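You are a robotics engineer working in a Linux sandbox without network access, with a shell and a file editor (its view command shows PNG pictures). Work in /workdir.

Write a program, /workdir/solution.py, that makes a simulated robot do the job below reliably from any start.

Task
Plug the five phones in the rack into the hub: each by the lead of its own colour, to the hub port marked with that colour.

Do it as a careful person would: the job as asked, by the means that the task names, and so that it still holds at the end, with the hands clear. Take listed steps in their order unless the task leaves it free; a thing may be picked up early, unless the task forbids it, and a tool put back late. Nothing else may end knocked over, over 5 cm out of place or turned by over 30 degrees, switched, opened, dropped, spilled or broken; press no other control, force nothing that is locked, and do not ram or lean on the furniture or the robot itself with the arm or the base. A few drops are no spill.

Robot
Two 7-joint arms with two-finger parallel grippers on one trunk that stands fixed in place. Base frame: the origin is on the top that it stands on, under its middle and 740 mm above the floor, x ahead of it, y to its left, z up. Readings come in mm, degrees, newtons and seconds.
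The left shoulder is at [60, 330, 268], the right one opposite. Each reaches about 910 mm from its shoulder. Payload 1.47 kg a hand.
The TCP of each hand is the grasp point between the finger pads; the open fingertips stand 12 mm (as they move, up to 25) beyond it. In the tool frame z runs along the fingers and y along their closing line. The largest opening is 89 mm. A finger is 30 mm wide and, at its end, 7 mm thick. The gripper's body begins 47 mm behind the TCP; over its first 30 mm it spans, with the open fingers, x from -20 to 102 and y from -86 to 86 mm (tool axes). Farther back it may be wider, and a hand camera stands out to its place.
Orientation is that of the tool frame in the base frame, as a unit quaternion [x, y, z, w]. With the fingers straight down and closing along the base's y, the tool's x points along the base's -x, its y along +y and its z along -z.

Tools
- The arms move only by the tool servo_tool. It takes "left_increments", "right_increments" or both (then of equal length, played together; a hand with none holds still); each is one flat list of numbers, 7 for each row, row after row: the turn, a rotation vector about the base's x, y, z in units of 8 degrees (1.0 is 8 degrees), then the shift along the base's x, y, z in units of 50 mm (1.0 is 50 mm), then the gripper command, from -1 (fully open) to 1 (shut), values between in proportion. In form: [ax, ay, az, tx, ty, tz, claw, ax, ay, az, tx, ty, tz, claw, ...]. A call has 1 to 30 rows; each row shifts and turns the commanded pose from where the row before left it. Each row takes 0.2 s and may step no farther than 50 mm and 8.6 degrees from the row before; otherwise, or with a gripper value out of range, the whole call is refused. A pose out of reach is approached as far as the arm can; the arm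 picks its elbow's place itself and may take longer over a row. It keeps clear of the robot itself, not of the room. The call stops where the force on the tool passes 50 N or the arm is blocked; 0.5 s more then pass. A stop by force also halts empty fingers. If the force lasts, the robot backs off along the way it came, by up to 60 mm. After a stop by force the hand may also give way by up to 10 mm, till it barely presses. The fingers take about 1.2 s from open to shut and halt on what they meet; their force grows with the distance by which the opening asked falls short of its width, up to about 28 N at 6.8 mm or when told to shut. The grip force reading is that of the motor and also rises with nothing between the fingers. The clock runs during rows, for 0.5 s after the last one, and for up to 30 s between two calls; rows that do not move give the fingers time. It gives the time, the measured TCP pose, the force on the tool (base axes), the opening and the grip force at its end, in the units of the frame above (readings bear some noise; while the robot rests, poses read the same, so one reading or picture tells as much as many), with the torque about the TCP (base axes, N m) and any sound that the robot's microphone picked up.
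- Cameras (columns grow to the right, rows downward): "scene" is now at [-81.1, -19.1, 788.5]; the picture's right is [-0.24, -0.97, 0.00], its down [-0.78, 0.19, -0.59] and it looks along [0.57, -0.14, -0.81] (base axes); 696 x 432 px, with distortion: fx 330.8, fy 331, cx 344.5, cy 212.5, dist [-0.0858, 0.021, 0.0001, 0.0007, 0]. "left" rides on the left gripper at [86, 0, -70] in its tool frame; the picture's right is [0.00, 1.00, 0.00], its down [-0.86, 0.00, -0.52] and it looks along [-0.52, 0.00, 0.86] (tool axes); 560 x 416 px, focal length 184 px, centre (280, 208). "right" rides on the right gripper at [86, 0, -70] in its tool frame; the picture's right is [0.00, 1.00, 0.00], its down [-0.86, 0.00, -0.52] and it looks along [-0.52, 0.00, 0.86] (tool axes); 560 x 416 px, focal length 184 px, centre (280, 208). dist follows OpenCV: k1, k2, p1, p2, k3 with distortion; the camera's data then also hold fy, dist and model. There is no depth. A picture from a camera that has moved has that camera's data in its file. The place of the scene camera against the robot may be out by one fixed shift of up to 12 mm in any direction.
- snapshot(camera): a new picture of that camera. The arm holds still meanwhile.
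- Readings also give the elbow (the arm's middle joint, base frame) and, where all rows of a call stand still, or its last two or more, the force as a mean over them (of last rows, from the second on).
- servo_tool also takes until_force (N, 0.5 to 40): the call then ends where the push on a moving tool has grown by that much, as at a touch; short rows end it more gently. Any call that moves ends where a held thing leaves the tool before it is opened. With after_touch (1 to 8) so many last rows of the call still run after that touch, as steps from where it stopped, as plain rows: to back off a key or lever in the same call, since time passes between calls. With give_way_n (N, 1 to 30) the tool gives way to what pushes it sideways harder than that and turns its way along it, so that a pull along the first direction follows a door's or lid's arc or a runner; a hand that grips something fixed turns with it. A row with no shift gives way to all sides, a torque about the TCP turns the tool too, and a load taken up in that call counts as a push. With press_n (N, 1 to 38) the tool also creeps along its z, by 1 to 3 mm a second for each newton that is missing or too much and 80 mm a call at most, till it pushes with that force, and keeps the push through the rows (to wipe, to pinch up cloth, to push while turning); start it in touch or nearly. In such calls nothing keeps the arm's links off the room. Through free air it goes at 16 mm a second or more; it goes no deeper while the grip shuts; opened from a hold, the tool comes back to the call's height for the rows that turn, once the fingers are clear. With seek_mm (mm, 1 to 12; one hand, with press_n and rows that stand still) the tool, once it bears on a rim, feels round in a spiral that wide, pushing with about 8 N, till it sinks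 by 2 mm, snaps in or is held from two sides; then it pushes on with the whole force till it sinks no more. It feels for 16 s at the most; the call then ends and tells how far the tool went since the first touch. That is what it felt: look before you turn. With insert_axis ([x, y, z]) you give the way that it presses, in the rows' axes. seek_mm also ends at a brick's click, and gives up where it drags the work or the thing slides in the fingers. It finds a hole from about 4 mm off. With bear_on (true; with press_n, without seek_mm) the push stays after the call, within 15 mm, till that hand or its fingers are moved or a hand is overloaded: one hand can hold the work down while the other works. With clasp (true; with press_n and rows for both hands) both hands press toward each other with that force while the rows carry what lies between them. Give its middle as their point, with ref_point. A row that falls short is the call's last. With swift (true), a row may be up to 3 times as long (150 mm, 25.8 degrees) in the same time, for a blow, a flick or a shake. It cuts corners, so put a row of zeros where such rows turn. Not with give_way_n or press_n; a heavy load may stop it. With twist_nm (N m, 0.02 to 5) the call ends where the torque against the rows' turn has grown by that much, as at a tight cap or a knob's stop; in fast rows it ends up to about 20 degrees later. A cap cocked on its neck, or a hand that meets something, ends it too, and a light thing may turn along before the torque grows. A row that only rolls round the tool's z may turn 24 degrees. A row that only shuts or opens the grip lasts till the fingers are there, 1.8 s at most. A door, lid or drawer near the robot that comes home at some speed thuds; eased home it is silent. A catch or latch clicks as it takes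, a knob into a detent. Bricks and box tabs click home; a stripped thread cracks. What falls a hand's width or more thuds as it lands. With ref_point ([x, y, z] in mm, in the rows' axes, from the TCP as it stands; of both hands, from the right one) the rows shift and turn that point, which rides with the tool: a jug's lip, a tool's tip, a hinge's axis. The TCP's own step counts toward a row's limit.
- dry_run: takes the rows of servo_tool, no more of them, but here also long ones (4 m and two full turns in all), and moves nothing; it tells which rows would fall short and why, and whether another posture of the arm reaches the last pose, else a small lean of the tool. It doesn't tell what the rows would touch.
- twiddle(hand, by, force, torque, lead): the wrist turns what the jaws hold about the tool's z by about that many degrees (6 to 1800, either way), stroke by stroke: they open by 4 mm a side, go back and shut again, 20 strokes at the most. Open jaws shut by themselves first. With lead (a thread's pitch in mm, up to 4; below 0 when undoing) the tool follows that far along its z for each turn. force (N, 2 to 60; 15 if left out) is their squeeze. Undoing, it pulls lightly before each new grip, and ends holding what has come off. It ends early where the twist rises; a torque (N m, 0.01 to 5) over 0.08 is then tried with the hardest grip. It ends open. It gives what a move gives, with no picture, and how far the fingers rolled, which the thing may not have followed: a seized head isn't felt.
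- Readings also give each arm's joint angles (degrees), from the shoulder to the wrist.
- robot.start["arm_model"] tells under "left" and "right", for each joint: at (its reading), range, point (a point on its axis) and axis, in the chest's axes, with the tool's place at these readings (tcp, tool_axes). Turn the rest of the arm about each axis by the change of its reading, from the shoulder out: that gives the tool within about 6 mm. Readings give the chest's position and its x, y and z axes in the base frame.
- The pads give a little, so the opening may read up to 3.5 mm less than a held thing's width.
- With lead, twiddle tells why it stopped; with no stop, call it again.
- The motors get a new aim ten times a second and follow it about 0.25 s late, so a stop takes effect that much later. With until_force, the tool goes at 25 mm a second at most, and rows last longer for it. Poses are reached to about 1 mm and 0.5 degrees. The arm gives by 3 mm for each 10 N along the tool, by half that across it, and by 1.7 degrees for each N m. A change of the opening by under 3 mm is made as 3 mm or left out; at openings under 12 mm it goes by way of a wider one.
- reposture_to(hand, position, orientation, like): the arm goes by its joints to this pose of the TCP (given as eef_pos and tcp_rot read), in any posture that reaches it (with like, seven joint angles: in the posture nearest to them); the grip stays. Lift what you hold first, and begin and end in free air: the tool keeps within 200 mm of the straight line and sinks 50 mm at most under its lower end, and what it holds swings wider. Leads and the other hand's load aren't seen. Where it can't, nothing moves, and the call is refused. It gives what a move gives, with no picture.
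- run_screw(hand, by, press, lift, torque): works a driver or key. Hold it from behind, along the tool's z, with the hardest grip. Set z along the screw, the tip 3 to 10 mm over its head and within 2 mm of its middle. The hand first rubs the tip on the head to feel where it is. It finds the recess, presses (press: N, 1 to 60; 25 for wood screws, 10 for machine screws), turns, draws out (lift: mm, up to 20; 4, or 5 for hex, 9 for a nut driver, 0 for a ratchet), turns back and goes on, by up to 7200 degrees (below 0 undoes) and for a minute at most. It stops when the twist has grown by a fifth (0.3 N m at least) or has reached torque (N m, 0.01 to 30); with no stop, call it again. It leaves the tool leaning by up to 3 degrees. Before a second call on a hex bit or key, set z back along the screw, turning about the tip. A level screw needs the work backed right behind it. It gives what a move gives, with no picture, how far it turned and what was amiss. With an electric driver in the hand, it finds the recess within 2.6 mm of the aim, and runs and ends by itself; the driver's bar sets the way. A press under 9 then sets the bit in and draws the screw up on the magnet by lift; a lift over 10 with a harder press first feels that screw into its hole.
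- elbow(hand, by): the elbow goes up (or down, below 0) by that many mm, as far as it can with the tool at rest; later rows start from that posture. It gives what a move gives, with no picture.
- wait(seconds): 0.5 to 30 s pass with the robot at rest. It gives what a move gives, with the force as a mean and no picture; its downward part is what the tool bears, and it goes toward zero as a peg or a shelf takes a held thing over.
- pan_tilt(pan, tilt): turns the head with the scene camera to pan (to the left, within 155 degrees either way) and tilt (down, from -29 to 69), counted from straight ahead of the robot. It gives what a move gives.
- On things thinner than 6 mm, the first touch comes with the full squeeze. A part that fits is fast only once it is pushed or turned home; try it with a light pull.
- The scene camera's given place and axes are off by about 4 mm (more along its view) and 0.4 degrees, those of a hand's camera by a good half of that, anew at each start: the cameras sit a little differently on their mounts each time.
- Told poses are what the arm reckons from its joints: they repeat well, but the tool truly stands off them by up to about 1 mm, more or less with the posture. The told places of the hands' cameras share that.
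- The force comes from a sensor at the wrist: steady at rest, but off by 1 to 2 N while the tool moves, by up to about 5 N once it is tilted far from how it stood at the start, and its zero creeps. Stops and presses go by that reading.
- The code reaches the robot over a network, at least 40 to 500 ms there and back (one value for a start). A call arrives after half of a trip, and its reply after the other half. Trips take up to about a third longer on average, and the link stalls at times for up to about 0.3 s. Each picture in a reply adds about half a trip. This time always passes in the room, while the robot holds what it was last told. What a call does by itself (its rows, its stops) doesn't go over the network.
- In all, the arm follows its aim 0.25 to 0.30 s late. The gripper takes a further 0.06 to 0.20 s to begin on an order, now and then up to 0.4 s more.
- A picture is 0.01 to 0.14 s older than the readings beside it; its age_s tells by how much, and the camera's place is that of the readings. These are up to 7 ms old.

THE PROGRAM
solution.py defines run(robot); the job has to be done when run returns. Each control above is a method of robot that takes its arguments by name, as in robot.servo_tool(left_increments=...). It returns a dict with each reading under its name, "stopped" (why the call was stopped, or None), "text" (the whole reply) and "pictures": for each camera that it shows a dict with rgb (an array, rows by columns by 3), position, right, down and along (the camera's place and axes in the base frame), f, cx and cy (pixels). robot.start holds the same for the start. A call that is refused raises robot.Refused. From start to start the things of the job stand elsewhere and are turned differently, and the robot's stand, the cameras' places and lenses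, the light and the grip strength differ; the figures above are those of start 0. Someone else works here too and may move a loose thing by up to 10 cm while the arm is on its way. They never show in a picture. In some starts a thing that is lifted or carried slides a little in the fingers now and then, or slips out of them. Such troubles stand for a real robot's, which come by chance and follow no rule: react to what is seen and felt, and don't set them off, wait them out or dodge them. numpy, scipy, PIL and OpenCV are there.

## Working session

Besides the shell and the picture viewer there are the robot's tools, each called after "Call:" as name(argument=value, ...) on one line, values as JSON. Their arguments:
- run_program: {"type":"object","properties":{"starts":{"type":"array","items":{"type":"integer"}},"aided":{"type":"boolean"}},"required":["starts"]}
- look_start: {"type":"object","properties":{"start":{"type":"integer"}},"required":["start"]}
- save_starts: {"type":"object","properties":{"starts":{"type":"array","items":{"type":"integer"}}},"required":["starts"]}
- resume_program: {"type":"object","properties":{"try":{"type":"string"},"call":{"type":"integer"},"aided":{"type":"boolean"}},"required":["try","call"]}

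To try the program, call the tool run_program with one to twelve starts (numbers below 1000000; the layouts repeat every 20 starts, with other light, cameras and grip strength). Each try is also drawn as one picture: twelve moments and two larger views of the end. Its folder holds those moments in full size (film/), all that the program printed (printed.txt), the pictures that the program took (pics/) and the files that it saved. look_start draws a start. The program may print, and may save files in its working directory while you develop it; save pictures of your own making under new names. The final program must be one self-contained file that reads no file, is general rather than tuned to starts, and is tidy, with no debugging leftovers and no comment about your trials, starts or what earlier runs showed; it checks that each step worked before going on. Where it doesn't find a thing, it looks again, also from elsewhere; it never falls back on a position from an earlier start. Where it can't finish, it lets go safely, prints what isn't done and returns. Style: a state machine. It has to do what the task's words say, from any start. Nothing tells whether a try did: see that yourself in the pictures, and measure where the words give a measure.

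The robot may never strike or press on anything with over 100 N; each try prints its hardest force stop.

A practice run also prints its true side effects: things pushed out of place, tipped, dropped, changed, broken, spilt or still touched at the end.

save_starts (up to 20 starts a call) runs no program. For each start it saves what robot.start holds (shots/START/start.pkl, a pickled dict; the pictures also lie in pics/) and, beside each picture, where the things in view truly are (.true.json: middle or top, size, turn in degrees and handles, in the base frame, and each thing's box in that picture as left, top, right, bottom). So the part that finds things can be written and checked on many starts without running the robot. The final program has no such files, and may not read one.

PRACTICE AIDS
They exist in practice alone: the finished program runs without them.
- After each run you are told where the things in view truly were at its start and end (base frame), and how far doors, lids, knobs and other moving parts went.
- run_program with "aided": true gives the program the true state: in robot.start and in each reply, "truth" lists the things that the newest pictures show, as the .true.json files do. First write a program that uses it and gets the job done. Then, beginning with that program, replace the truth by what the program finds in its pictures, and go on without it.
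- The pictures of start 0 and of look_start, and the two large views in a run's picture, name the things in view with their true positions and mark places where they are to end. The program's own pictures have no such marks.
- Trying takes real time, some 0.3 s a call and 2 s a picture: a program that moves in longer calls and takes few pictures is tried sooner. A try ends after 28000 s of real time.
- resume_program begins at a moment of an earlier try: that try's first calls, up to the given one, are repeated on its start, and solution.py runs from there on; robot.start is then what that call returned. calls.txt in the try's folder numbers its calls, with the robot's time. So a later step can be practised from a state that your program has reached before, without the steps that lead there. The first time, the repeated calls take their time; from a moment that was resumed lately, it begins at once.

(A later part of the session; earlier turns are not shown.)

```bash
cd /workdir; cat dev/src/10_geometry.py dev/src/20_picture.py dev/src/30_rack.py
```

```text
"""Plugs the five phones in the rack into the hub, each by the lead of its colour.

Each lead is done in two jobs: its flat plug goes into the hub, then its small
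plug goes into the phone. A state machine takes every job through finding,
gripping, carrying, aiming, pushing home and checking. Units: mm, degrees, N.

Rack axes: a points out of the sockets, b to the left along the rack, z up; the
origin is on the table under the hub's middle. Plug axes: x runs from the tip to
the cable, z is up; the origin is the middle of the plastic body.
"""
from contextlib import suppress
from dataclasses import dataclass, replace
from enum import Enum, auto
from itertools import combinations

import cv2
import numpy as np
from scipy.optimize import least_squares, linear_sum_assignment
from scipy.spatial.transform import Rotation

UP = np.array([0.0, 0.0, 1.0])
FLAT = np.array([1.0, 1.0, 0.0])
HUES = {"red": 0.0, "yellow": 48.0, "green": 127.0, "blue": 220.0, "purple": 273.0}

PORT_SLOTS = (-104.0, -52.0, 0.0, 52.0, 104.0)
PHONE_SLOTS = (-176.0, -88.0, 0.0, 88.0, 176.0)
HUB_FRONT, HUB_TOP, PORT_HEIGHT = 35.0, 104.0, 88.0
PHONE_FRONT, PHONE_TOP, SOCKET_HEIGHT = 116.0, 56.0, 49.0
MARK_MIDDLE, MARK_HALF, STRIPE_HEIGHT, STRIPE_HALF = 22.4, (11.0, 17.5), 101.0, 2.0
RACK_BACK, RACK_FRONT, RACK_HALF_WIDTH = -45.0, 135.0, 246.0


@dataclass(frozen=True)
class Kind:
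    """One of a lead's two plugs: the size of its body, and the length and thickness of its tip."""
    name: str
    length: float
    width: float
    height: float
    tip: float
    tip_height: float

    @property
    def outline(self):
        """Half the size of the sharp box that looks like the rounded body."""
        return np.array([self.length, self.width - 0.7, self.height - 1.9]) / 2

    @property
    def nose(self):
        return np.array([-self.length / 2 - self.tip, 0.0, 0.0])

    def fills(self, opening):
        """Whether fingers this far apart hold the body flat by its sides."""
        return -1.3 < opening - self.width < 1.0

    def greatest_roll(self, z):
        """About how far the body can be rolled with its middle this high over the table."""
        return np.degrees((2 * z - self.height) / self.width)

    def resting_tip_height(self, pitch, roll):
        """How high the middle of the tip is when the plug rests on its front edge."""
        pitch, roll = np.abs(np.sin(np.radians([pitch, roll])))
        return max(self.height / 2 + self.width / 2 * roll - self.tip * pitch, self.tip_height / 2)


FLAT_PLUG = Kind("flat", 23.0, 16.0, 8.4, 10.0, 4.5)
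SMALL_PLUG = Kind("small", 21.0, 12.4, 7.6, 7.0, 2.6)


def wrap(angle):
    return (angle + 180.0) % 360.0 - 180.0


def turned(yaw, pitch=0.0, roll=0.0):
    """Rotation matrix; a positive pitch raises the x axis."""
    return Rotation.from_euler("ZYX", [yaw, -pitch, roll], degrees=True).as_matrix()


def angles_of(rotation):
    yaw, pitch, roll = Rotation.from_matrix(rotation).as_euler("ZYX", degrees=True)
    return np.array([yaw, -pitch, roll])


def heading(yaw):
    return np.array([np.cos(np.radians(yaw)), np.sin(np.radians(yaw)), 0.0])


def bearing(vector):
    return float(np.degrees(np.arctan2(vector[1], vector[0])))


def rectangle(middle, half_u, half_v):
    middle, half_u, half_v = (np.asarray(v, float) for v in (middle, half_u, half_v))
    return np.array([middle - half_u - half_v, middle + half_u - half_v,
                     middle + half_u + half_v, middle - half_u + half_v])


def box(low, high):
    return np.array([[x, y, z] for x in (low[0], high[0]) for y in (low[1], high[1]) for z in (low[2], high[2])], float)


@dataclass
class Pose:
    pos: np.ndarray
    rot: np.ndarray

    def to_world(self, local):
        return np.asarray(local, float) @ self.rot.T + self.pos

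    def to_local(self, world):
        return (np.asarray(world, float) - self.pos) @ self.rot

    def carrying(self, inner):
        return Pose(self.to_world(inner.pos), self.rot @ inner.rot)

    def relative(self, other):
        return Pose(self.to_local(other.pos), self.rot.T @ other.rot)

    def inverse(self):
        return Pose(-self.pos @ self.rot, self.rot.T)

    @property
    def yaw(self):
        return bearing(self.rot[:, 0])

    @property
    def pitch(self):
        return float(np.degrees(np.arcsin(np.clip(self.rot[2, 0], -1, 1))))


# ------------------------------------------------------------------ pictures

def told_camera(data):
    axes = np.column_stack([data["right"], data["down"], data["along"]])
    return Pose(np.array(data["position"], float), Rotation.from_matrix(axes).as_matrix())


class Picture:
    """A white-balanced picture with its camera's pose and, if a hand carries it, that hand's."""

    def __init__(self, data, camera=None, hand=None, opening=0.0):
        self.data, self.hand, self.opening = data, hand, opening
        self.camera = camera or told_camera(data)
        rgb = np.asarray(data["rgb"], np.float32)
        light = rgb.mean(2)
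        plain = (np.ptp(rgb, axis=2) < 0.3 * light) & (rgb.max(2) < 250)
        bright = plain & (light >= np.percentile(light[plain], 55))
        self.rgb = rgb * (200.0 / np.median(rgb[bright], axis=0)).astype(np.float32)
        red, green, blue = self.rgb.transpose(2, 0, 1)
        self.chroma = np.dstack([red - (green + blue) / 2, (green - blue) * np.float32(np.sqrt(0.75))])
        self.shape = light.shape
        self._tints, self._shares = {}, {}

    def project(self, points):
        """Pixel places (column, row) of points in the base frame."""
        local = self.camera.to_local(points)
        depth = np.maximum(local[..., 2], 1e-3)
        x, y = np.clip(local[..., 0] / depth, -9, 9), np.clip(local[..., 1] / depth, -9, 9)
        if "dist" in self.data:
            k1, k2, p1, p2, k3 = self.data["dist"]
            r2 = x * x + y * y
            gain = 1 + r2 * (k1 + r2 * (k2 + r2 * k3))
            x, y = (x * gain + 2 * p1 * x * y + p2 * (r2 + 2 * x * x),
                    y * gain + 2 * p2 * x * y + p1 * (r2 + 2 * y * y))
        focal = self.data["f"]
        return np.stack([self.data["cx"] - 0.5 + focal * x,
                         self.data["cy"] - 0.5 + self.data.get("fy", focal) * y], -1)

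    def tint(self, colour):
        """How much of the colour each pixel holds; greys and other colours give nothing."""
        if colour not in self._tints:
            hue = heading(HUES[colour]).astype(np.float32)
            along = self.chroma @ hue[:2]
            across = np.abs(self.chroma @ np.array([-hue[1], hue[0]]))
            self._tints[colour] = np.maximum(along - 3.0 * np.maximum(across - 0.25 * along - 3.0, 0), 0)
        return self._tints[colour]

    def share(self, colour):
        """The colour's cover of each pixel, from 0 to 1, evened out over light and shade."""
        if colour not in self._shares:
            tint = cv2.GaussianBlur(self.tint(colour), (0, 0), 0.6)
            level = cv2.GaussianBlur(cv2.dilate(tint, np.ones((5, 5))), (0, 0), 1.0)
            floor = 45.0 if colour == "yellow" else 24.0
            self._shares[colour] = np.clip(2.0 * tint / np.maximum(level, floor) - 0.6, 0, 1)
        return self._shares[colour]

    def sample(self, image, points):
        """The image's values where these points (rows by columns by 3) appear."""
        pixels = self.project(points).astype(np.float32)
        return cv2.remap(image, pixels[..., 0], pixels[..., 1], cv2.INTER_LINEAR)

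    def outline(self, points, grow=0):
        """A mask of the points' convex outline."""
        mask = np.zeros(self.shape, np.uint8)
        hull = cv2.convexHull(np.round(self.project(points)).astype(np.int32))
        cv2.fillConvexPoly(mask, hull, 1)
        if grow:
            cv2.polylines(mask, [hull], True, 1, 2 * grow + 1)
        return mask.astype(bool)

    def gripper(self, grow=2):
        """A mask of the hand that carries the camera, for openings up to 40 mm."""
        mask = np.zeros(self.shape, bool)
        if self.hand is not None:
            half = self.opening / 2
            finger = [(half, -25), (half + 7, -25), (half, 15), (half + 15, 12)]
            lever = [(half + 2, 12), (half + 16, 12), (half + 2, 50), (62, 50)]
            parts = [[(x, side * y, z) for x in (-15, 15) for y, z in part] for part in (finger, lever) for side in (-1, 1)]
            for part in parts + [box((-20, -50, 50), (35, 50, 80))]:
                mask |= self.outline(self.hand.to_world(part), grow)
        return mask


def ground_grid(low, high, step, height):
    """Level points between two corners; rows run along x, columns along y."""
    x, y = np.meshgrid(np.arange(low[0], high[0], step), np.arange(low[1], high[1], step), indexing="ij")
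    return np.dstack([x, y, np.full_like(x, height, dtype=float)])


class Patch:
    """Some pixels of one picture and their tint, to be explained by the faces of a model."""

    def __init__(self, picture, image, region, faintest):
        rows, columns = np.nonzero(region)
        self.picture, self.pixels = picture, np.column_stack([columns, rows]).astype(float)
        self.values = image[region].astype(float)
        self.level = np.percentile(self.values, 85) if len(self.values) >= 30 else 0.0
        self.shows = self.level > faintest

    def cover(self, quad, blur=1.15):
        """How much of each pixel a convex four-cornered face covers in a soft picture."""
        sides = quad[[1, 2, 3, 0]] - quad
        sense = np.sign(sides[0, 0] * sides[1, 1] - sides[0, 1] * sides[1, 0])
        inward = sense * sides[:, ::-1] * (-1, 1) / (np.hypot(sides[:, :1], sides[:, 1:]) + 1e-9)
        inside = np.tanh((self.pixels @ inward.T - (quad * inward).sum(1)) / blur) / 2
        return np.maximum(inside[:, 0] + inside[:, 2], 0) * np.maximum(inside[:, 1] + inside[:, 3], 0)

    def errors(self, layers):
        """What is left when the faces' layers are mixed to match the tint, in alike strengths."""
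        layers = np.column_stack(layers)
        total = layers.sum(1)
        level = max(total @ self.values / (total @ total + 1e-6), 0.5 * self.level)
        pull = 1.5 * np.eye(layers.shape[1])
        strengths = np.linalg.solve(layers.T @ layers + pull, layers.T @ self.values + pull.diagonal() * level)
        return (layers @ np.maximum(strengths, 0.35 * level) - self.values) / self.level


def solve(misfits, start, spread):
    """The change that explains the patches best. spread: each part's likely size, 0 to keep it fixed."""
    spread = np.asarray(spread, float)
    free, change = spread > 0, np.array(start, float)

    def errors(trial):
        change[free] = trial
        pixels = np.concatenate(misfits(change))
        softened = pixels * np.sqrt(2 / (1 + np.hypot(1, pixels / 0.15)))
        return np.concatenate([softened, 0.25 * trial / spread[free]])

    change[free] = least_squares(errors, change[free], x_scale=np.sqrt(spread[free]), max_nfev=20, ftol=1e-4, xtol=1e-4).x
    return change


def root_mean_square(values):
    return float(np.sqrt(np.mean(np.square(values))))


# ---------------------------------------------------------------------- rack

@dataclass
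class Rack:
    """Where the rack stands, and the b of each colour's hub port and phone."""
    pose: Pose
    ports: dict
    phones: dict

    def point(self, a, b, z=0.0):
        return self.pose.to_world((a, b, z))

    def socket(self, colour, kind):
        """The mouth of the socket that takes this plug, in rack axes."""
        if kind is FLAT_PLUG:
            return np.array([HUB_FRONT, self.ports[colour], PORT_HEIGHT])
        return np.array([PHONE_FRONT, self.phones[colour], SOCKET_HEIGHT])

    def distance(self, point):
        """How far a point lies outside the rack's footprint."""
        a, b, _ = self.pose.to_local(point)
        return float(np.hypot(max(RACK_BACK - a, a - RACK_FRONT, 0), max(abs(b) - RACK_HALF_WIDTH, 0)))

    def differs_from(self, pose, eye):
        """Whether a pose seen from that point puts any socket farther off than such a view can err."""
        sockets = [self.socket(colour, kind) for colour in HUES for kind in (FLAT_PLUG, SMALL_PLUG)]
        here, there = self.pose.to_world(sockets), pose.to_world(sockets)
        return bool(np.any(np.linalg.norm(there - here, axis=1) > 0.018 * np.linalg.norm(here - eye, axis=1)))

    def coloured_parts(self, picture, colour, grow=3):
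        """A mask of the rim of the phone's case and of the hub's mark that share a lead's colour."""
        phone, port = self.phones[colour], self.ports[colour]
        parts = [box((20, phone - 39, 41), (PHONE_FRONT, phone - 32, PHONE_TOP)),
                 box((20, phone + 32, 41), (PHONE_FRONT, phone + 39, PHONE_TOP)),
                 box((PHONE_FRONT - 12, phone - 39, 41), (PHONE_FRONT + 1, phone + 39, PHONE_TOP)),
                 box((8, port - 19, 95), (HUB_FRONT, port + 19, HUB_TOP))]
        return np.any([picture.outline(self.pose.to_world(part), grow) for part in parts], axis=0)


def spot_rack(pictures):
    """The rack's rough pose from the row of five coloured marks, or None."""
    step, best, found = 4.0, 2.6, None
    grid = ground_grid((-320, -560), (320, 560), step, HUB_TOP)
    for picture in pictures:
        for yaw in range(-42, 43, 3):
            points = Pose(np.array([400.0, 0.0, 0.0]), turned(yaw)).to_world(grid)
            marks = []
            for colour in HUES:
                view = picture.sample(picture.share(colour), points)
                around = (cv2.boxFilter(view, -1, (15, 11), normalize=False)
                          - cv2.boxFilter(view, -1, (11, 9), normalize=False)) / 66
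                marks.append(cv2.blur(view, (9, 5)) - 1.5 * around)
            slots = np.array([np.roll(marks, -round(b / step), axis=2) for b in PORT_SLOTS])
            score = np.minimum(slots.max(0).sum(0), slots.max(1).sum(0))
            peak = np.unravel_index(score.argmax(), score.shape)
            if score[peak] > best:
                best, found = score[peak], Pose((points[peak] - MARK_MIDDLE * heading(yaw)) * FLAT, turned(yaw))
    return found


def read_colours(pictures, pose, slots, low, high, height):
    """Gives each colour the slot whose patch, between two corners, shows it best."""
    seen = np.zeros((len(HUES), len(slots)))
    for picture in pictures:
        for row, colour in enumerate(HUES):
            share = picture.share(colour)
            for column, b in enumerate(slots):
                patch = pose.to_world(ground_grid(low, high, 1.5, height) + (0, b, 0))
                seen[row, column] = max(seen[row, column], picture.sample(share, patch).mean())
    rows, columns = linear_sum_assignment(-seen)
    if seen[rows, columns].min() < 0.2:
        return None
    return {colour: slots[column] for colour, column in zip(HUES, columns)}


def read_rack(pictures, pose):
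    ports = read_colours(pictures, pose, PORT_SLOTS, (14, -12), (29, 13), HUB_TOP)
    phones = read_colours(pictures, pose, PHONE_SLOTS, (PHONE_FRONT - 9, -25), (PHONE_FRONT + 1, 26), PHONE_TOP)
    return Rack(pose, ports, phones) if ports and phones else None


class MarkPatch(Patch):
    """One of the hub's marks, with the stripe below it on the hub's front."""

    def __init__(self, picture, colour, pose, b, margin, hidden):
        self.top = rectangle((MARK_MIDDLE, b, HUB_TOP), (MARK_HALF[0], 0, 0), (0, MARK_HALF[1], 0))
        self.stripe = rectangle((HUB_FRONT, b, STRIPE_HEIGHT), (0, 0, STRIPE_HALF), (0, MARK_HALF[1], 0))
        super().__init__(picture, picture.share(colour), picture.outline(pose.to_world(self.top), margin) & ~hidden, 0.5)

    def misfit(self, pose):
        layers = [self.cover(self.picture.project(pose.to_world(self.top)))]
        if pose.to_local(self.picture.camera.pos)[0] > HUB_FRONT + 5:
            layers.append(self.cover(self.picture.project(pose.to_world(self.stripe))))
        return self.errors(layers)


def fit_rack(pictures, rack, calibrate=False, hidden=None):
    """Fits the marks to one camera's pictures and gives the rack's pose, or None.

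    To calibrate, the camera's place on its hand is fitted too and put right in the pictures.
    """
    free = 9 if calibrate else 3
    spread = np.array([30, 30, 10, 2, 2, 2, 0.3, 0.3, 0.3])[:free]
    cameras, change = [picture.camera for picture in pictures], np.zeros(free)

    def pose_at(change):
        return Pose(rack.pose.pos + (change[0], change[1], 0), turned(rack.pose.yaw + change[2]))

    def misfits(change):
        if calibrate:
            correction = Pose(change[3:6], Rotation.from_rotvec(change[6:], degrees=True).as_matrix())
            for picture, camera in zip(pictures, cameras):
                picture.camera = camera.carrying(correction)
        pose = pose_at(change)
        return [patch.misfit(pose) for patch in patches]

    for margin in (8, 3):
        patches = []
        for picture in pictures:
            mask = picture.gripper(6 if calibrate else 2) | (False if hidden is None else hidden)
            patches += [MarkPatch(picture, colour, pose_at(change), b, margin, mask) for colour, b in rack.ports.items()]
        patches = [patch for patch in patches if patch.shows]
        if len(patches) < 2:
            return None
        change = solve(misfits, change, spread)
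        matched = sum(root_mean_square(misfit) < 0.2 for misfit in misfits(change))
    return pose_at(change) if matched >= max(2, 0.5 * len(patches)) else None


def measure_socket(picture, rack, colour):
    """How far along b the phone's socket shows from its place in the rack, and how unsure that is."""
    step, mouth = 0.25, rack.socket(colour, SMALL_PLUG)
    z, b = np.mgrid[-7:7 + step:step, -14:14 + step:step]
    points = rack.pose.to_world(mouth + np.dstack([np.zeros_like(b), b, z]))
    face = picture.sample(picture.tint(colour), points)
    z, b = np.mgrid[-4.5:4.5 + step:step, -8:8 + step:step]
    hole = (1 - np.tanh((np.abs(b) - 5.5) / 0.8)) * (1 - np.tanh((np.abs(z) - 2.9) / 1.1))
    match = cv2.matchTemplate(face, -hole.astype(np.float32), cv2.TM_CCOEFF_NORMED)
    if match.max() < 0.45:
        return 0.0, 2.0
    aside = (match.max(0).argmax() - (match.shape[1] - 1) / 2) * step
    return (aside, 0.7) if match.max() > 0.75 else (0.85 * aside, 1.1)
```

```bash
cd /workdir; cat dev/src/40_plug.py dev/src/50_arm.py dev/src/60_insert.py; cat dev/hooks.py; cat dev/faults.py
```

```text
# --------------------------------------------------------------------- plugs

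RELIEF_LENGTH, RELIEF_RADIUS = 8.0, 2.8


@dataclass
class Sighting:
    """A plug's pose as fitted to pictures; misfit is the mean error as a share of its colour."""
    kind: Kind
    pose: Pose
    misfit: float


class PlugPatch(Patch):
    """A plug's body and the root of its cable in one picture."""

    def __init__(self, picture, colour, kind, pose, margin, hidden):
        self.half = kind.outline
        region = picture.outline(pose.to_world(box(-self.half, self.half)), margin) & ~hidden
        super().__init__(picture, picture.tint(colour), region, 6.0)

    def misfit(self, pose):
        """One layer stands for each half of each face of the body, and one for the cable's root."""
        eye, spans = pose.to_local(self.picture.camera.pos), np.diag(self.half)
        across = np.cross(eye, (1.0, 0.0, 0.0))
        across *= RELIEF_RADIUS / (np.linalg.norm(across) + 1e-9)
        quads = [rectangle(np.sign(eye[axis]) * spans[axis], spans[axis - 1], spans[axis - 2]) for axis in range(3)]
        quads.append(rectangle(spans[0] + (RELIEF_LENGTH - 1, 0, 0), (RELIEF_LENGTH, 0, 0), across))
        quads = self.picture.project(pose.to_world(np.array(quads)))
        front, back = self.picture.project(pose.to_world([-spans[0], spans[0]]))
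        rearward = np.clip((self.pixels - front) @ (back - front) / ((back - front) @ (back - front) + 1.0), 0, 1)
        end, side, top = (self.cover(quads[axis]) * (abs(eye[axis]) > self.half[axis]) for axis in range(3))
        root = self.cover(quads[3])
        if eye[0] > 0:
            end, side, top = end * (1 - root), side * (1 - root), top * (1 - root)
        else:
            root = root * np.clip(1 - end - side - top, 0, 1)
        return self.errors([end, root, side * rearward, side * (1 - rearward), top * rearward, top * (1 - rearward)])


def fit_plug(pictures, colour, kind, guess, spread, hidden=None, margins=(6, 3)):
    """Fits the plug's box to the pictures. spread: trust in the guess's x, y, z, yaw, pitch, roll."""
    start = angles_of(guess.rot)
    level_axes, change = turned(start[0]), np.zeros(6)
    hidden = hidden or [picture.gripper() for picture in pictures]

    def pose_at(change):
        return Pose(guess.pos + level_axes @ change[:3], turned(*(start + change[3:])))

    def misfits(change):
        pose = pose_at(change)
        return [patch.misfit(pose) for patch in patches]

    for margin in margins:
        patches = [PlugPatch(picture, colour, kind, pose_at(change), margin, mask) for picture, mask in zip(pictures, hidden)]
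        patches = [patch for patch in patches if patch.shows]
        if 2 * len(patches) <= len(pictures):
            return Sighting(kind, guess, 1.0)
        change = solve(misfits, change, spread)
    return Sighting(kind, pose_at(change), float(np.mean([root_mean_square(misfit) for misfit in misfits(change)])))


def thick_places(pictures, colour, hidden, middle, heights):
    """Places where all pictures show a lump of the colour with a cable leaving it: rough plug poses."""
    step = 2.0
    shares = [picture.share(colour) * ~mask for picture, mask in zip(pictures, hidden)]

    def common(points):
        return np.min([picture.sample(share, points) for picture, share in zip(pictures, shares)], axis=0)

    grid = ground_grid(middle - 280, middle + 280, step, 0.0)
    lumps = np.array([cv2.GaussianBlur(common(grid + z * UP), (0, 0), 4.0 / step) - 0.001 * z for z in heights])
    best, level = lumps.max(0), lumps.argmax(0)
    peaks = np.argwhere((best == cv2.dilate(best, np.ones((21, 21)))) & (best > 0.55))
    yaws, found = np.arange(0, 360, 10), []
    rings = np.array([[radius * heading(yaw) for yaw in yaws] for radius in (15, 18, 21, 24, 27)])
    for row, column in sorted(peaks, key=lambda peak: -best[tuple(peak)]):
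        centre = grid[row, column] + heights[level[row, column]] * UP
        around = np.mean([picture.sample(share, centre + rings) for picture, share in zip(pictures, shares)], axis=0)
        if around[2:].mean() < 0.25:
            found.append(Pose(centre, turned(yaws[around.mean(0).argmax()])))
    return found[:4]


def spot_plugs(pictures, colour, kinds, hidden, middle, heights=(7.0,)):
    """The lead's plugs that the pictures show, each as a list of its fits, best kind first."""
    plugs = []
    for guess in thick_places(pictures, colour, hidden, middle, heights):
        fits = [fit_plug(pictures, colour, kind, guess, (8, 8, 3, 30, 10, 5), hidden, (4, 2)) for kind in kinds]
        plugs.append(sorted(fits, key=lambda fit: fit.misfit))
    return sorted((fits for fits in plugs if fits[0].misfit < 0.25), key=lambda fits: fits[0].misfit)


# ---------------------------------------------------------------------- arms

FLIP = np.diag([1.0, -1.0, -1.0])
FULL_OPENING, FINGERTIP, FINGER_HALF_WIDTH, FINGER_THICKNESS = 88.8, 25.0, 15.0, 7.0
SHOULDER_HEIGHT, ARM_LENGTH, WRIST_HEIGHT, WRIST_OFFSET = 268.0, 638.0, 247.0, 76.0
PICK_OPENING, CLEAR_HEIGHT = 28.0, 170.0


class Setback(Exception):
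    """A step did not work; the state machine recovers from it."""


def claw_for(opening):
    return 1 - 2 * opening / FULL_OPENING


class Arm:
    """One arm, steered by its hand frame: at the TCP, x toward the camera, z up the fingers."""

    def __init__(self, robot, name):
        self.robot, self.name = robot, name
        self.side = 1.0 if name == "left" else -1.0
        self.shoulder = np.array([60.0, 330.0 * self.side, SHOULDER_HEIGHT])
        self.claw = claw_for(PICK_OPENING)
        self.read(robot.start)
        self.lens = self.hand.relative(told_camera(robot.start["pictures"][name]))

    def read(self, reply):
        self.hand = Pose(np.array(reply[f"{self.name}_eef_pos"], float),
                         Rotation.from_quat(reply[f"{self.name}_tcp_rot"]).as_matrix() @ FLIP)
        self.force = np.array(reply[f"{self.name}_force"], float)
        self.opening = reply[f"{self.name}_opening"]
        self.joints = np.array(reply[f"{self.name}_joint angles"], float)
        self.stopped, self.heard = reply.get("stopped"), str(reply.get("heard") or "")

    @property
    def pos(self):
        return self.hand.pos

    @property
    def yaw(self):
        """The hand's yaw, counted on past half a turn as the wrist is wound."""
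        wound = bearing(self.pos - self.shoulder) + self.side * self.joints[6]
        return wound + wrap(self.hand.yaw - wound)

    def easiest_yaw(self, point, yaw):
        """The same heading, counted so that the wrist is least wound at that point."""
        straight = bearing(point - self.shoulder)
        return straight + wrap(yaw - straight)

    def within_reach(self, point, yaw=0.0, pitch=0.0, roll=0.0):
        """The nearest place at the same height that the hand gets to in this attitude."""
        outward, fingers = heading(bearing(point - self.shoulder)), turned(yaw, pitch, roll)[:, 2]
        point = point + outward * max((240.0 if point[2] > 60 else 218.0) - (point - self.shoulder) @ outward, 0.0)
        for _ in range(400):
            span = point + WRIST_HEIGHT * fingers - self.shoulder
            if np.hypot(np.linalg.norm(np.cross(span, fingers)) - WRIST_OFFSET, span @ fingers) < ARM_LENGTH:
                break
            point = point - 2.0 * outward
        return point

    def reaches(self, point, *attitude):
        return np.linalg.norm(self.within_reach(point, *attitude) - point) < 1.0

    def lowest(self):
        """The height of the fingertips' lowest corner."""
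        half = np.array([FINGER_HALF_WIDTH, self.opening / 2 + FINGER_THICKNESS, 0.0])
        return self.hand.to_world(box(-half, half) - FINGERTIP * UP)[:, 2].min()

    def play(self, rows, **limits):
        for first in range(0, len(rows), 30):
            numbers = [float(value) for row in rows[first:first + 30] for value in (*row, self.claw)]
            self.read(self.robot.servo_tool(**{f"{self.name}_increments": numbers}, **limits))
            if self.stopped:
                break

    def travel(self, *waypoints, step=40.0, turn=8.0, **limits):
        """Goes through (position, yaw[, pitch[, roll]]) waypoints; tells whether it got to the last."""
        pos, rot, rows = self.pos, self.hand.rot, []
        angles = np.array([self.yaw, *angles_of(rot)[1:]])
        for goal, *attitude in waypoints:
            change = np.array([*attitude, 0.0, 0.0][:3]) - angles
            count = int(max(np.linalg.norm(goal - pos) / step, np.abs(change).sum() / turn)) + 1
            for k in range(1, count + 1):
                following = turned(*(angles + change * k / count))
                rows.append([*Rotation.from_matrix(following @ rot.T).as_rotvec(degrees=True) / 8, *(goal - pos) / count / 50])
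                rot = following
            pos, angles = np.array(goal, float), angles + change
        self.play(rows, **limits)
        return not self.stopped and np.linalg.norm(self.pos - pos) < 8.0

    def go(self, *waypoints, **options):
        if not self.travel(*waypoints, **options):
            raise Setback(f"the {self.name} arm was held up")

    def swing(self, *waypoints, **options):
        """Like go, but waypoints out of reach are drawn in toward the shoulder."""
        self.go(*[(self.within_reach(*waypoint), *waypoint[1:]) for waypoint in waypoints], **options)

    def lower(self, waypoint):
        """Goes down gently to a pose, stopping at whatever is in the way."""
        if self.pos[2] - waypoint[0][2] > 2:
            self.go(waypoint, step=5, until_force=10)

    def shift(self, offset, step=30.0, **limits):
        count = int(np.linalg.norm(offset) / step) + 1
        self.play([[0, 0, 0, *np.asarray(offset) / count / 50]] * count, **limits)

    def settle(self, goal, tolerance=0.4):
        for _ in range(3):
            if np.abs(goal - self.pos).max() < tolerance:
                break
            self.shift(0.9 * (goal - self.pos))

    def rise(self, height):
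        if self.pos[2] < height - 2:
            self.travel((self.within_reach(self.pos * FLAT + height * UP), self.yaw), step=25)

    def fly(self, goal, yaw):
        """Takes the empty hand to a pose, passing over everything on the table."""
        goal = self.within_reach(goal)
        if np.linalg.norm((goal - self.pos)[:2]) > 20 or abs(yaw - self.yaw) > 10:
            self.rise(CLEAR_HEIGHT)
            self.go((self.within_reach(goal * FLAT + max(goal[2], CLEAR_HEIGHT) * UP), yaw), step=45)
        if np.linalg.norm(goal - self.pos) > 3:
            self.go((goal, yaw), step=25)

    def unwind(self):
        """Brings an elbow that has swung aside back up over the hand."""
        if abs(self.joints[2]) > 55 and self.pos[2] > 200:
            facing = bearing(self.pos - self.shoulder)
            like = [facing, 0.0, 0.0, 110.0, 0.0, 70.0, float(np.clip(self.side * (self.yaw - facing), -170, 170))]
            orientation = Rotation.from_matrix(self.hand.rot @ FLIP).as_quat().tolist()
            with suppress(self.robot.Refused):
                self.read(self.robot.reposture_to(hand=self.name, position=self.pos.tolist(),
                                                  orientation=orientation, like=like))

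    def park(self):
        home = np.array([290.0, 450.0 * self.side, 300.0])
        if np.linalg.norm(self.pos - home) > 10:
            self.fly(home, 0.0)
            self.unwind()

    def grip(self, opening):
        self.claw = claw_for(opening)
        self.play([[0.0] * 6])

    def pause(self, seconds):
        self.read(self.robot.wait(seconds=seconds))

    def look(self):
        data = self.robot.snapshot(camera=self.name)["pictures"][self.name]
        return Picture(data, self.hand.carrying(self.lens), self.hand, self.opening)


# ----------------------------------------------------------------- inserting

TOUCH_FORCE, PROBE_FORCE, HOME_FORCE, HARDEST_PUSH = 2.5, 11.0, 13.0, 30.0


class Insertion:
    """Feels for a socket with the held plug, likeliest spot first, and pushes the plug home."""

    def __init__(self, arm, kind, axes, target, attitude, doubt):
        """target: the TCP with the plug's tip at the mouth; doubt: how unsure that is along b and z."""
        self.arm, self.kind, self.axes, self.target, self.attitude = arm, kind, axes, target, attitude
        self.z, self.b = np.mgrid[-7:7.1:0.25, -5:5.1:0.25]
        self.belief = (1 + ((self.b / doubt[0]) ** 2 + (self.z / doubt[1]) ** 2) / 4) ** -3.0
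        self.face, self.touch, self.sunk = None, None, 0.0

    def place(self):
        return (self.arm.pos - self.target) @ self.axes

    def likeliest(self):
        gain = cv2.GaussianBlur(cv2.blur(self.belief, (7, 7)), (0, 0), 1.5)
        spot = np.unravel_index(gain.argmax(), gain.shape)
        return np.array([0.0, self.b[spot], self.z[spot]])

    def press(self, force_limit):
        """Pushes on, giving way sideways, and harder the deeper the tip sinks; tells whether it clicked.

        The arm is left unloaded.
        """
        arm, self.touch, self.sunk = self.arm, None, 0.0
        rest, aim, step, clicked = arm.force, arm.pos, np.array([-4.0, 0.0, 0.0]), False
        for _ in range(30):
            arm.shift(self.axes @ step, step=2.1)
            aim, force, place = aim + self.axes @ step, (arm.force - rest) @ self.axes, self.place()
            if self.touch is None and force[0] > TOUCH_FORCE:
                self.touch = place
                face = place[0] if self.face is None else max(self.face, place[0])
            if self.touch is not None:
                self.sunk = face - place[0] - 0.05 * force[0]
            clicked |= "snap" in arm.heard
            enough = HOME_FORCE if clicked else min(force_limit + 5.0 * self.sunk, HARDEST_PUSH)
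            if arm.stopped or force[0] > enough or place[0] < -self.kind.tip - 7:
                break
            step = np.array([-1.8, 0.3 * force[1], 0.3 * force[2]])
        if not arm.stopped:
            arm.shift(arm.pos - aim, step=4)
        return clicked or "snap" in arm.heard

    def probe(self, spot, force_limit):
        """Tries one spot, and learns from a miss."""
        arm = self.arm
        standoff = 4.0 if self.face is None else self.face + 3.0
        start = self.target + self.axes @ (spot + (standoff, 0.0, -0.4))
        arm.go((start, *self.attitude), step=5)
        arm.settle(start)
        if self.press(force_limit):
            return True
        arm.shift(self.axes[:, 0] * (standoff - 1.0 - self.place()[0]), step=4)
        if self.touch is None or self.sunk > self.kind.tip - 3:
            raise Setback("the plug went in without clicking home")
        self.face = self.touch[0]
        self.belief[(np.abs(self.b - self.touch[1]) < 0.9) & (np.abs(self.z - self.touch[2]) < 0.9)] *= 0.12
        return False

    def search(self):
        return any(self.probe(self.likeliest(), PROBE_FORCE + 0.4 * count) for count in range(14))




# ======================= dev hooks =======================
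import time as _time, traceback as _tb, pickle as _pk, sys as _sys
np.set_printoptions(precision=1, suppress=True, linewidth=250)
class _Spy:
    def __init__(s, robot):
        s.r = robot; s.start = robot.start; s.Refused = robot.Refused; s.T = {t['name']: t for t in robot.start.get('truth', [])}; s.t = 0; s.n = 0; s.fresh = {}; s.last = None
    def __getattr__(s, k):
        f = getattr(s.r, k)
        def g(**kw):
            r = f(**kw); s.n += 1; s.t = r.get('t', s.t)
            if k != 'snapshot': s.last = r
            if r.get('truth') and k == 'snapshot':
                s.fresh = {t['name']: t for t in r['truth']}; s.T.update(s.fresh)
            if r.get('stopped') and ('as was asked' not in r['stopped'] or kw.get('until_force') == 10): LOG('  STOP', r['stopped'][:200])
            if r.get('heard') and r['heard'] != 'snap': LOG('  HEARD', r['heard'])
            return r
        return g
_LOG = []; _S = None; _REC = []; _TR = []
def LOG(*a):
    _LOG.append(f'[{_S.n} {_S.t:.0f}s] ' + ' '.join(str(x) for x in a)); open('log.txt', 'a').write(_LOG[-1] + '\n')
def _true(colour, kind):
    t = _S.fresh.get(f'{colour} {kind.name} plug')
    if not t: return None
    R = turned(t['yaw'] - 90, 90 - t['tilt']); return Pose(np.array(t['centre']) + R[:, 0] * kind.tip / 2, R)
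def _ps(p): return 'None' if p is None else f'{p.pos} {angles_of(p.rot).round().astype(int)}'
def _wrap(cls, name, after=None, before=None):
    f = getattr(cls, name)
    def g(self, *a, **k):
        if before: before(self, *a)
        r = f(self, *a, **k)
        if after: after(self, r, *a)
        return r
    setattr(cls, name, g)
def look_at_hold(s):
    if not _S.T: return
    s.arm.look(); t = _true(s.job.colour, s.plug.kind); LOG('   inhand', _ps(s.hold.pose), 'true', _ps(t and s.arm.hand.relative(t)), s.arm.opening)
_wrap(Task, 'grip', lambda s, r: (LOG('   held', _ps(s.hold.pose), s.arm.opening, s.hold.fit_to_plug_in, s.hold.doubt), look_at_hold(s)))
_wrap(Task, 'aim', lambda s, r: look_at_hold(s))
for _st in State:
    if _st is not State.DONE and _st is not State.CHOOSE:
        _wrap(Task, _st.name.lower(), before=lambda s, _st=_st: LOG(_st.name, s.job.colour + ' ' + s.job.kind.name if s.job else '', s.arm.name[0], s.arm.pos, s.arm.joints.round().astype(int)))
def _seen(s, r):
    t = _true(s.job.colour, s.plug.kind); LOG('   plug', s.plug.kind.name, _ps(s.plug.pose), f'{s.plug.misfit:.2f}', 'true', _ps(t), 'other', s.other_end and _ps(s.other_end.pose))
_wrap(Task, 'find', _seen); _wrap(Task, 'inspect', _seen)
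_wrap(Task, 'calibrate', lambda s, r, arm, rough: LOG('   rack', _ps(r.pose), f'{r.pose.yaw:.2f}', arm.lens.pos, _S.T.get('flashing hub', {}).get('centre')))
_wrap(Task, 'list_jobs', lambda s, r: LOG('   leads', len(s.lead_places), [j.colour for j in s.jobs[::2]]))
_wrap(Task, 'follow_rack', lambda s, r, *a: (not r or not s.rack_is_sure) and LOG('   rack MOVED?', r, s.rack.pose.pos[:2], f'{s.rack.pose.yaw:.2f}'))
_wrap(Task, 'resurvey', lambda s, r: LOG('   rack resurveyed', s.rack.pose.pos[:2], f'{s.rack.pose.yaw:.2f}'))
_wrap(Task, 'landing', lambda s, r, j: LOG('   landing', s.rack.pose.to_local(r[0]), r[1]))
_fp = fit_plug
def fit_plug(*a, **k):
    global _LAST
    _LAST = _fp(*a, **k); return _LAST
_wrap(Task, 'shows_seated', lambda s, r, j, p: LOG('   seated?', j.colour, j.kind.name, r, s.home_of(j).to_local(_LAST.pose.pos), f'{_LAST.misfit:.2f}', 'true', _ps((t := _true(j.colour, j.kind)) and s.home_of(j).relative(t))))
_ms = measure_socket
def measure_socket(p, rack, c):
    r = _ms(p, rack, c); LOG('   socket', r); return r
_pr = Insertion.press
def _press(s, lim):
    tr = []; pl = s.place; arm = s.arm; f0 = arm.force; m0 = np.array(_S.last[arm.name + '_moment']); want = turned(*s.attitude); p0 = pl()
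    def place():
        p = pl(); tr.append(np.r_[p, (arm.force - f0) @ s.axes, (np.array(_S.last[arm.name + '_moment']) - m0) @ s.axes, Rotation.from_matrix(arm.hand.rot @ want.T).as_rotvec(degrees=True) @ s.axes, arm.opening]); return p
    s.place = place
    try: r = None; r = _pr(s, lim); return r
    finally:
        del s.place; c = [x for x in tr if x[3] > 2.5] or tr
        if c: LOG('   probe', p0[1:], r, 'touch', c[0][:3], 'end', c[-1][:3], 'rest', (arm.force - f0) @ s.axes, 'F', ' '.join(f'{x[0]:.1f}:{x[3]:.0f}' for x in tr))
        _TR.append(dict(n=_S.n, job=(_TASK.job.colour, _TASK.job.kind.name), ok=r, tr=np.array(tr), nose=want @ _TASK.hold.pose.to_world(s.kind.nose) @ s.axes))
        arm.probes = getattr(arm, 'probes', 0) + 1
Insertion.press = _press
_look = Arm.look
def _look2(s):
    p = _look(s); P = lambda q: (q.pos, q.rot)
    names = []; f = _sys._getframe(1)
    while f and len(names) < 6: names.append(f.f_code.co_name); f = f.f_back
    j = _TASK.job; h = _TASK.hold
    _REC.append(dict(n=_S.n, arm=s.name, hand=P(p.hand), camera=P(p.camera), opening=p.opening, truth=dict(_S.fresh), where=[x for x in names if x not in ('g', '<lambda>')],
                     job=j and (j.colour, j.kind.name), held=h and (_TASK.plug.kind.name, P(h.pose)), rack=_TASK.rack and (P(_TASK.rack.pose), _TASK.rack.ports, _TASK.rack.phones)))
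    return p
Arm.look = _look2
class _Abort(Exception): pass
_SET = [0]; _MAXSET = 25
def _count(s):
    _SET[0] += 1
    if _SET[0] > _MAXSET: s.arm.look(); raise _Abort()
_wrap(Task, 'recover', before=_count)
_wrap(Task, 'put_down', before=_count)
_print = print
def print(*a):
    _print(*a); LOG('  PRINT', *a)
def run(robot):
    global _S, _TASK
    _S = _Spy(robot); task = _TASK = Task(_S); t0 = _time.time(); c0 = _time.process_time()
    try: task.run()
    except _Abort: print('aborted')
    except Exception: print(_tb.format_exc())
    _pk.dump(_REC, open('looks.pkl', 'wb')); _pk.dump(_TR, open('presses.pkl', 'wb'))
    print('real', int(_time.time() - t0), 'cpu', int(_time.process_time() - c0), 'sim', int(_S.t), 'calls', _S.n, 'probes', getattr(task.left, 'probes', 0) + getattr(task.right, 'probes', 0))

# ======================= injected faults =======================
_MAXSET = 22
_F = dict(plan=None, drop=None)
def _plan():
    if _F['plan'] is None:
        rng = np.random.default_rng(int(abs(sum(_S.start['right_eef_pos'])) * 10 + np.asarray(_S.start['pictures']['scene']['rgb'], int).sum()) % 2**31); _F['rng'] = rng
        cols = list(rng.permutation(list(HUES))); kinds = list(rng.permutation(_KINDS))
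        _F['plan'] = {}
        for c, k in zip(cols, kinds[:_NF]):
            what, end = k.split(':'); _F['plan'][(str(c), end if end != 'any' else str(rng.choice(['flat', 'small'])))] = what
        LOG('  PLAN', _F['plan'])
    return _F['plan']
def _fault(s, what):
    key = (s.job.colour, s.job.kind.name)
    if _plan().get(key) == what: del _F['plan'][key]; LOG('  FAULT', what, key); return True
_carry = Task.carry
def _carry2(s):
    if _fault(s, 'drop'): _F['drop'] = int(_F['rng'].integers(2, 68 if s.job.kind is FLAT_PLUG else 38))
    if _fault(s, 'slide'):
        d = np.array([_F['rng'].uniform(-3, 3), 0, _F['rng'].choice([-1, 1]) * _F['rng'].uniform(2, 4)]); s.hold.pose.pos = s.hold.pose.pos + d; LOG('  FAULT by', d)
    try: return _carry(s)
    finally: _F['drop'] = None
Task.carry = _carry2
_play = Arm.play
def _play2(s, rows, **k):
    if _F['drop'] is None or _F['drop'] >= len(rows):
        if _F['drop'] is not None: _F['drop'] -= len(rows)
        return _play(s, rows, **k)
    n = _F['drop']; _F['drop'] = None
    _play(s, rows[:n], **k); LOG('  FAULT dropped at', s.pos, _TASK.rack.pose.to_local(s.pos)); s.grip(30); s.grip(0); s.stopped = 'the held thing left the tool'
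Arm.play = _play2
_push = Task.push
def _push2(s):
    if _fault(s, 'miss'): raise Setback('injected miss')
    return _push(s)
Task.push = _push2
_confirm = Task.confirm_seat
def _confirm2(s, job):
    if s.job is job and _fault(s, 'doubt'):
        _confirm(s, job); job.seated, job.near = False, s.home_of(job).to_world((60, 0, 0)); return False
    return _confirm(s, job)
Task.confirm_seat = _confirm2
_KINDS = ['drop:flat', 'drop:small', 'miss:flat', 'miss:small', 'slide:any', 'doubt:any', 'drop:flat']; _NF = 3
```

```bash
cd /workdir; cat dev/shim.py; echo ------; cat dev/x3.py; echo ------; cat dev/x3a.py; echo -----; grep -n "yellow small" -A4 runs/028_start104/log.txt | head -70
```

```text
# ---- dev shim for resumed experiments
import pickle as _pk, sys as _sys
def resumed(robot, run_dir):
    R=_pk.load(open('/workdir/runs/'+run_dir+'/looks.pkl','rb'))
    st=dict(robot.wait(seconds=0.5)); pics={}
    class Rob:
        Refused=robot.Refused
        def __getattr__(s,k): return getattr(robot,k)
    rob=Rob(); rob.start=st
    st['pictures']={n:dict(position=[0,0,0],right=[1,0,0],down=[0,1,0],along=[0,0,1]) for n in('left','right')}
    t=Task(rob)
    for arm in (t.left,t.right):
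        r=[r for r in R if r['arm']==arm.name][-1]; arm.lens=Pose(*r['hand']).relative(Pose(*r['camera']))
    r=R[-1]; t.rack=Rack(Pose(*r['rack'][0]),r['rack'][1],r['rack'][2])
    return t
def goto(arm,pos,rot,step=12,turn=6,**k):
    rv=Rotation.from_matrix(rot@arm.hand.rot.T).as_rotvec(degrees=True); d=np.asarray(pos)-arm.pos
    n=int(max(np.linalg.norm(d)/step,np.linalg.norm(rv)/turn))+1
    arm.play([[*rv/n/8,*d/n/50]]*n,**k)
def measure(arm,colour,kind,pose):
    pics=[];yaw=arm.yaw+wrap(pose.yaw-arm.yaw)
    for x,y,z in((-45,50,85),(-45,-50,85),(6,0,45)):
        g=pose.pos+turned(yaw)@(x,y,z); arm.go((g*FLAT+max(g[2],arm.pos[2])*UP,yaw),(g,yaw),step=25); pics.append(arm.look())
    h=[p.gripper() for p in pics]
    pl=spot_plugs(pics[:2],colour,[kind],h[:2],pose.pos*FLAT); pl.sort(key=lambda f:np.linalg.norm(f[0].pose.pos-pose.pos)); p0=pl[0][0].pose
    fits=[fit_plug(pics,colour,kind,Pose(p0.pos*FLAT+6*UP,turned(p0.yaw,0,r)),(10,10,10,30,30,30),h) for r in(-90,0)]
    print('measure',[(f.pose.pos.round(1).tolist(),angles_of(f.pose.rot).round().tolist(),round(f.misfit,3)) for f in fits])
    return min(fits,key=lambda f:f.misfit).pose
------
# resume experiment: flatten a tethered plug held on edge
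def show(robot,t,colour,tag):
    arm=t.arm; r=robot.snapshot(camera=arm.name)
    for x in r.get('truth',[]):
        if x['name']==f'{colour} small plug': print(tag,x['centre'],'yaw',x['yaw']-90,'tilt',x['tilt'],'local',t.rack.pose.to_local(x['centre']).round()); return x
    print(tag,'not seen')
def run(robot):
    t=resumed(robot,RUN); arm=t.arm=getattr(t,ARM); arm.claw=1.0; rack=t.rack
    job=Job(COL,SMALL_PLUG,SIDE,None); job.partner=Job(COL,FLAT_PLUG,SIDE,None,job,True); t.job=job
    root=t.root_of(job.partner); t.hold=Hold(Pose(np.array([-8.,0,-21]),np.eye(3)),arm.opening,1,False)
    print('opening',arm.opening,arm.pos,arm.yaw)
    experiment(robot,t,arm,rack,root)
    arm.fly(arm.pos*FLAT+170*UP,rack.pose.yaw-100*SIDE); show(robot,t,COL,'end')
RUN,ARM,COL,SIDE='028_start104','right','yellow',-1.0
------
def regrip(robot,t,arm):
    job=t.job; job.near=arm.pos*FLAT; job.setbacks=1; t.find(); t.inspect(); show(robot,t,COL,'  lies'); print('  fit',t.plug.pose.pos.round(1),angles_of(t.plug.pose.rot).round()); t.grip(); print('  opening',t.arm.opening)
def experiment(robot,t,arm,rack,root):
    y=rack.pose.yaw; ahead=root+TAUT_LENGTH*rack.pose.rot[:,0]
    for name,bear,dist,yaw,roll,z in (('air90',-55,225,135,90,112),('air90 far',-55,245,125,90,112),('air-opposite',-55,225,135,-70,150)):
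        near=root+dist*heading(y+bear); print(name)
        arm.swing((arm.pos*FLAT+120*UP,arm.yaw),(near+max(z,130)*UP,y+yaw),(near+z*UP,y+yaw,0,roll*SIDE),step=12,turn=6); show(robot,t,COL,'  held')
        arm.grip(PICK_OPENING); t.hold=None
        arm.go((arm.pos+60*UP,arm.yaw,0,roll*SIDE),(arm.pos+80*UP,arm.yaw))
        regrip(robot,t,arm)
        if arm.opening>11: break
    t.let_go()
-----
103:[348 527s] FIND yellow small r [387.3  23.  170.5] [ 46   6   1 120   0  54  31]
104-[352 532s]    rack True [372.2 130.3] 16.73
105-[352 532s]    plug small [638.2 -87.9   3.3] [120 -10   4] 0.05 true None other None
106:[352 532s] INSPECT yellow small r [604.2 -43.6 211.2] [33 30 -7 80  4 71 26]
107-[360 545s]    plug small [639.1 -89.1   4.9] [118   2   1] 0.06 true None other None
108:[360 545s] GRIP yellow small r [636.9 -84.1  49.6] [ 19  42   6  86  -5  52 -92]
109-[368 556s]    held [ -8.2  -0.  -21.1] [0 2 0] 12.8 True 0.9
110:[368 556s] CARRY yellow small r [635.1 -82.2  45.8] [ 19  42   6  87  -5  51 -91]
111:[370 565s] AIM yellow small r [546.4  91.4  69.9] [47 46 -9 77  8 60 20]
112-[372 566s]    socket (0.0, 2.0)
113:[372 566s] PUSH yellow small r [553.   92.7  69.2] [47 47 -9 75  8 61 19]
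114-[380 575s]    probe [-0.2 -0.4] False touch [-1.2 -0.5 -0.3] end [-1.5 -0.6  0.9] rest [ 1.5  0.2 -0.8] F 0.2:0 -0.7:1 -1.2:5 -1.3:8 -1.5:12
115-[388 583s]    probe [ 1.4 -0.2] False touch [-1.2  0.7  1.6] end [-1.3  0.5  1.4] rest [ 3.1  0.3 -0.7] F -0.8:2 -1.2:7 -1.3:10
116-[395 590s]    probe [ 1.1 -1. ] False touch [-1.2  0.7 -0.4] end [-1.4  0.2  0.7] rest [ 4.1  0.1 -1. ] F -1.2:4 -1.2:9 -1.3:9 -1.4:13
117-[405 601s]    probe [-1.7 -0.2] False touch [-1.5 -2.3  0.6] end [-1.7 -2.4  1. ] rest [ 2.9  0.5 -0.9] F -1.4:2 -1.5:7 -1.6:9 -1.7:13
--
129:[510 710s] RECOVER yellow small r [543.6  94.   72.1] [47 45 -9 78  8 59 20]
130:[512 712s] PUT_DOWN yellow small r [552.6  96.5  72.1] [47 47 -9 74  8 61 20]
131-[512 712s]    landing [ 156.6 -306.2    0. ] -47.267783667607404
132:[517 730s] FIND yellow small r [ 610.6 -118.3  170.4] [  12   26   11   92   -6   62 -107]
133-[521 736s]    rack True [373.  128.6] 16.24
134-[521 736s]    plug small [ 609.2 -112.2    6.9] [100  -7 -17] 0.09 true None other None
135:[521 736s] INSPECT yellow small r [590.7 -47.7 209.1] [31 26 -3 85  1 69 27]
136-[529 748s]    plug small [ 608.5 -114.     4.2] [95 -4 31] 0.14 true None other None
137:[529 748s] GRIP yellow small r [ 608.1 -107.6   48.1] [ 18  36   5  98  -4  46 -71]
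138-[535 757s]    held [ -7.7   0.  -23.1] [ 0 -4  0] 7.6 False 0.9
139:[535 757s] PUT_DOWN yellow small r [ 607.4 -105.2   45.9] [ 18  36   5  98  -4  46 -70]
140-[535 757s]    landing [ 156.6 -306.2    0. ] -47.75684977915971
141:[540 774s] FIND yellow small r [ 609.3 -122.6  170.1] [   0   28   26   93  -13   63 -159]
142-[544 782s]    rack True [372.1 128. ] 16.11
143-[544 782s]    plug small [ 605.7 -113.6    7.2] [139  -4 -28] 0.07 true None other None
144:[544 782s] INSPECT yellow small r [590.5 -53.2 210.6] [25 26  3 85 -2 69 28]
145-[552 796s]    plug small [ 606.3 -114.    10. ] [139  -9 -51] 0.16 true None other None
146:[552 796s] GRIP yellow small r [ 601.7 -110.7   56. ] [   7   35   17   99  -13   48 -108]
147-[559 807s]    held [ -8.9  -0.  -17.2] [ 0 -9  0] 7.6 False 1.5
148:[559 807s] PUT_DOWN yellow small r [ 599.3 -107.6   46.9] [   7   36   17  100  -14   47 -107]
149-[559 807s]    landing [ 156.6 -306.2    0. ] -47.88742912387588
150:[564 825s] FIND yellow small r [ 609.3 -124.5  170.1] [  -4   28   30   93  -15   63 -158]
151-[568 832s]    rack True [372.8 128.2] 16.03
152-[568 832s]    plug small [ 607.4 -110.6   11.5] [145  -4 -31] 0.07 true None other None
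153:[568 832s] INSPECT yellow small r [588.2 -52.1 210. ] [23 26  6 85 -3 69 30]
154-[576 845s]    plug small [ 606.6 -111.8    9.3] [143 -10 -53] 0.16 true None other None
155:[576 845s] GRIP yellow small r [ 602.3 -109.3   53.7] [   3   37   23   98  -18   49 -110]
156-[582 854s]    held [ -9.    0.  -17.2] [  0 -10   0] 7.6 False 1.5
157:[582 854s] PUT_DOWN yellow small r [ 599.1 -107.3   46.8] [   3   37   22  100  -18   47 -109]
158-[582 854s]    landing [ 156.6 -306.2    0. ] -47.96926743365015
159:[587 872s] FIND yellow small r [ 606.7 -122.9  170.1] [  -7   29   34   93  -18   64 -156]
160-[591 879s]    rack True [371.9 129.2] 16.08
161-[591 879s]    plug small [ 604.8 -110.7    9.5] [145   4 -29] 0.07 true None other None
162:[591 879s] INSPECT yellow small r [588.1 -53.  210.4] [20 26 10 86 -4 69 31]
163-[599 893s]    plug small [ 605.  -111.3   11. ] [145  -8 -53] 0.17 true None other None
164:[599 893s] GRIP yellow small r [ 600.9 -107.6   57.3] [   1   37   26   99  -20   49 -110]
165-[605 902s]    held [ -8.8  -0.  -16.5] [ 0 -8  0] 7.6 False 1.5
166:[605 902s] PUT_DOWN yellow small r [ 598.3 -106.5   48.2] [   1   37   25  100  -20   48 -110]
167-[605 902s]    landing [ 156.6 -306.2    0. ] -47.91797165798802
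168:[610 920s] FIND yellow small r [ 605.8 -123.2  170. ] [ -10   30   38   93  -20   64 -155]
169-[614 928s]    rack True [371.8 128.5] 16.23
170-[614 928s]    plug small [ 603.6 -109.5    8.5] [146   5 -30] 0.07 true None other None
171:[614 928s] INSPECT yellow small r [587.4 -51.2 210.1] [18 26 13 86 -6 69 31]
172-[622 943s]    plug small [ 604.1 -110.4   10.3] [146  -9 -50] 0.18 true None other None
173:[622 943s] GRIP yellow small r [ 598.7 -108.1   55.1] [  -2   37   28  100  -22   49 -111]
174-[628 952s]    held [ -8.5   0.  -16.6] [ 0 -9  0] 7.6 False 1.5
175:[628 952s] PUT_DOWN yellow small r [ 596.8 -105.6   47.5] [  -1   38   28  100  -23   48 -109]
176-[628 952s]    landing [ 156.6 -306.2    0. ] -47.767555447930256
177:[633 970s] FIND yellow small r [ 608.  -121.7  170.2] [ -12   31   42   93  -22   65 -153]
178-[637 977s]    rack True [372.4 128.5] 15.87
179-[637 977s]    plug small [ 606.3 -108.6   12.1] [150  -7   1] 0.12 true None other None
180:[637 977s] INSPECT yellow small r [590.2 -51.7 210.4] [16 27 15 85 -7 69 32]
181-[645 991s]    plug small [ 605.5 -110.5    8.4] [143   4  36] 0.17 true None other None
182:[645 991s] GRIP yellow small r [ 601.2 -108.6   53.2] [  -4   39   31   99  -26   50 -106]
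```

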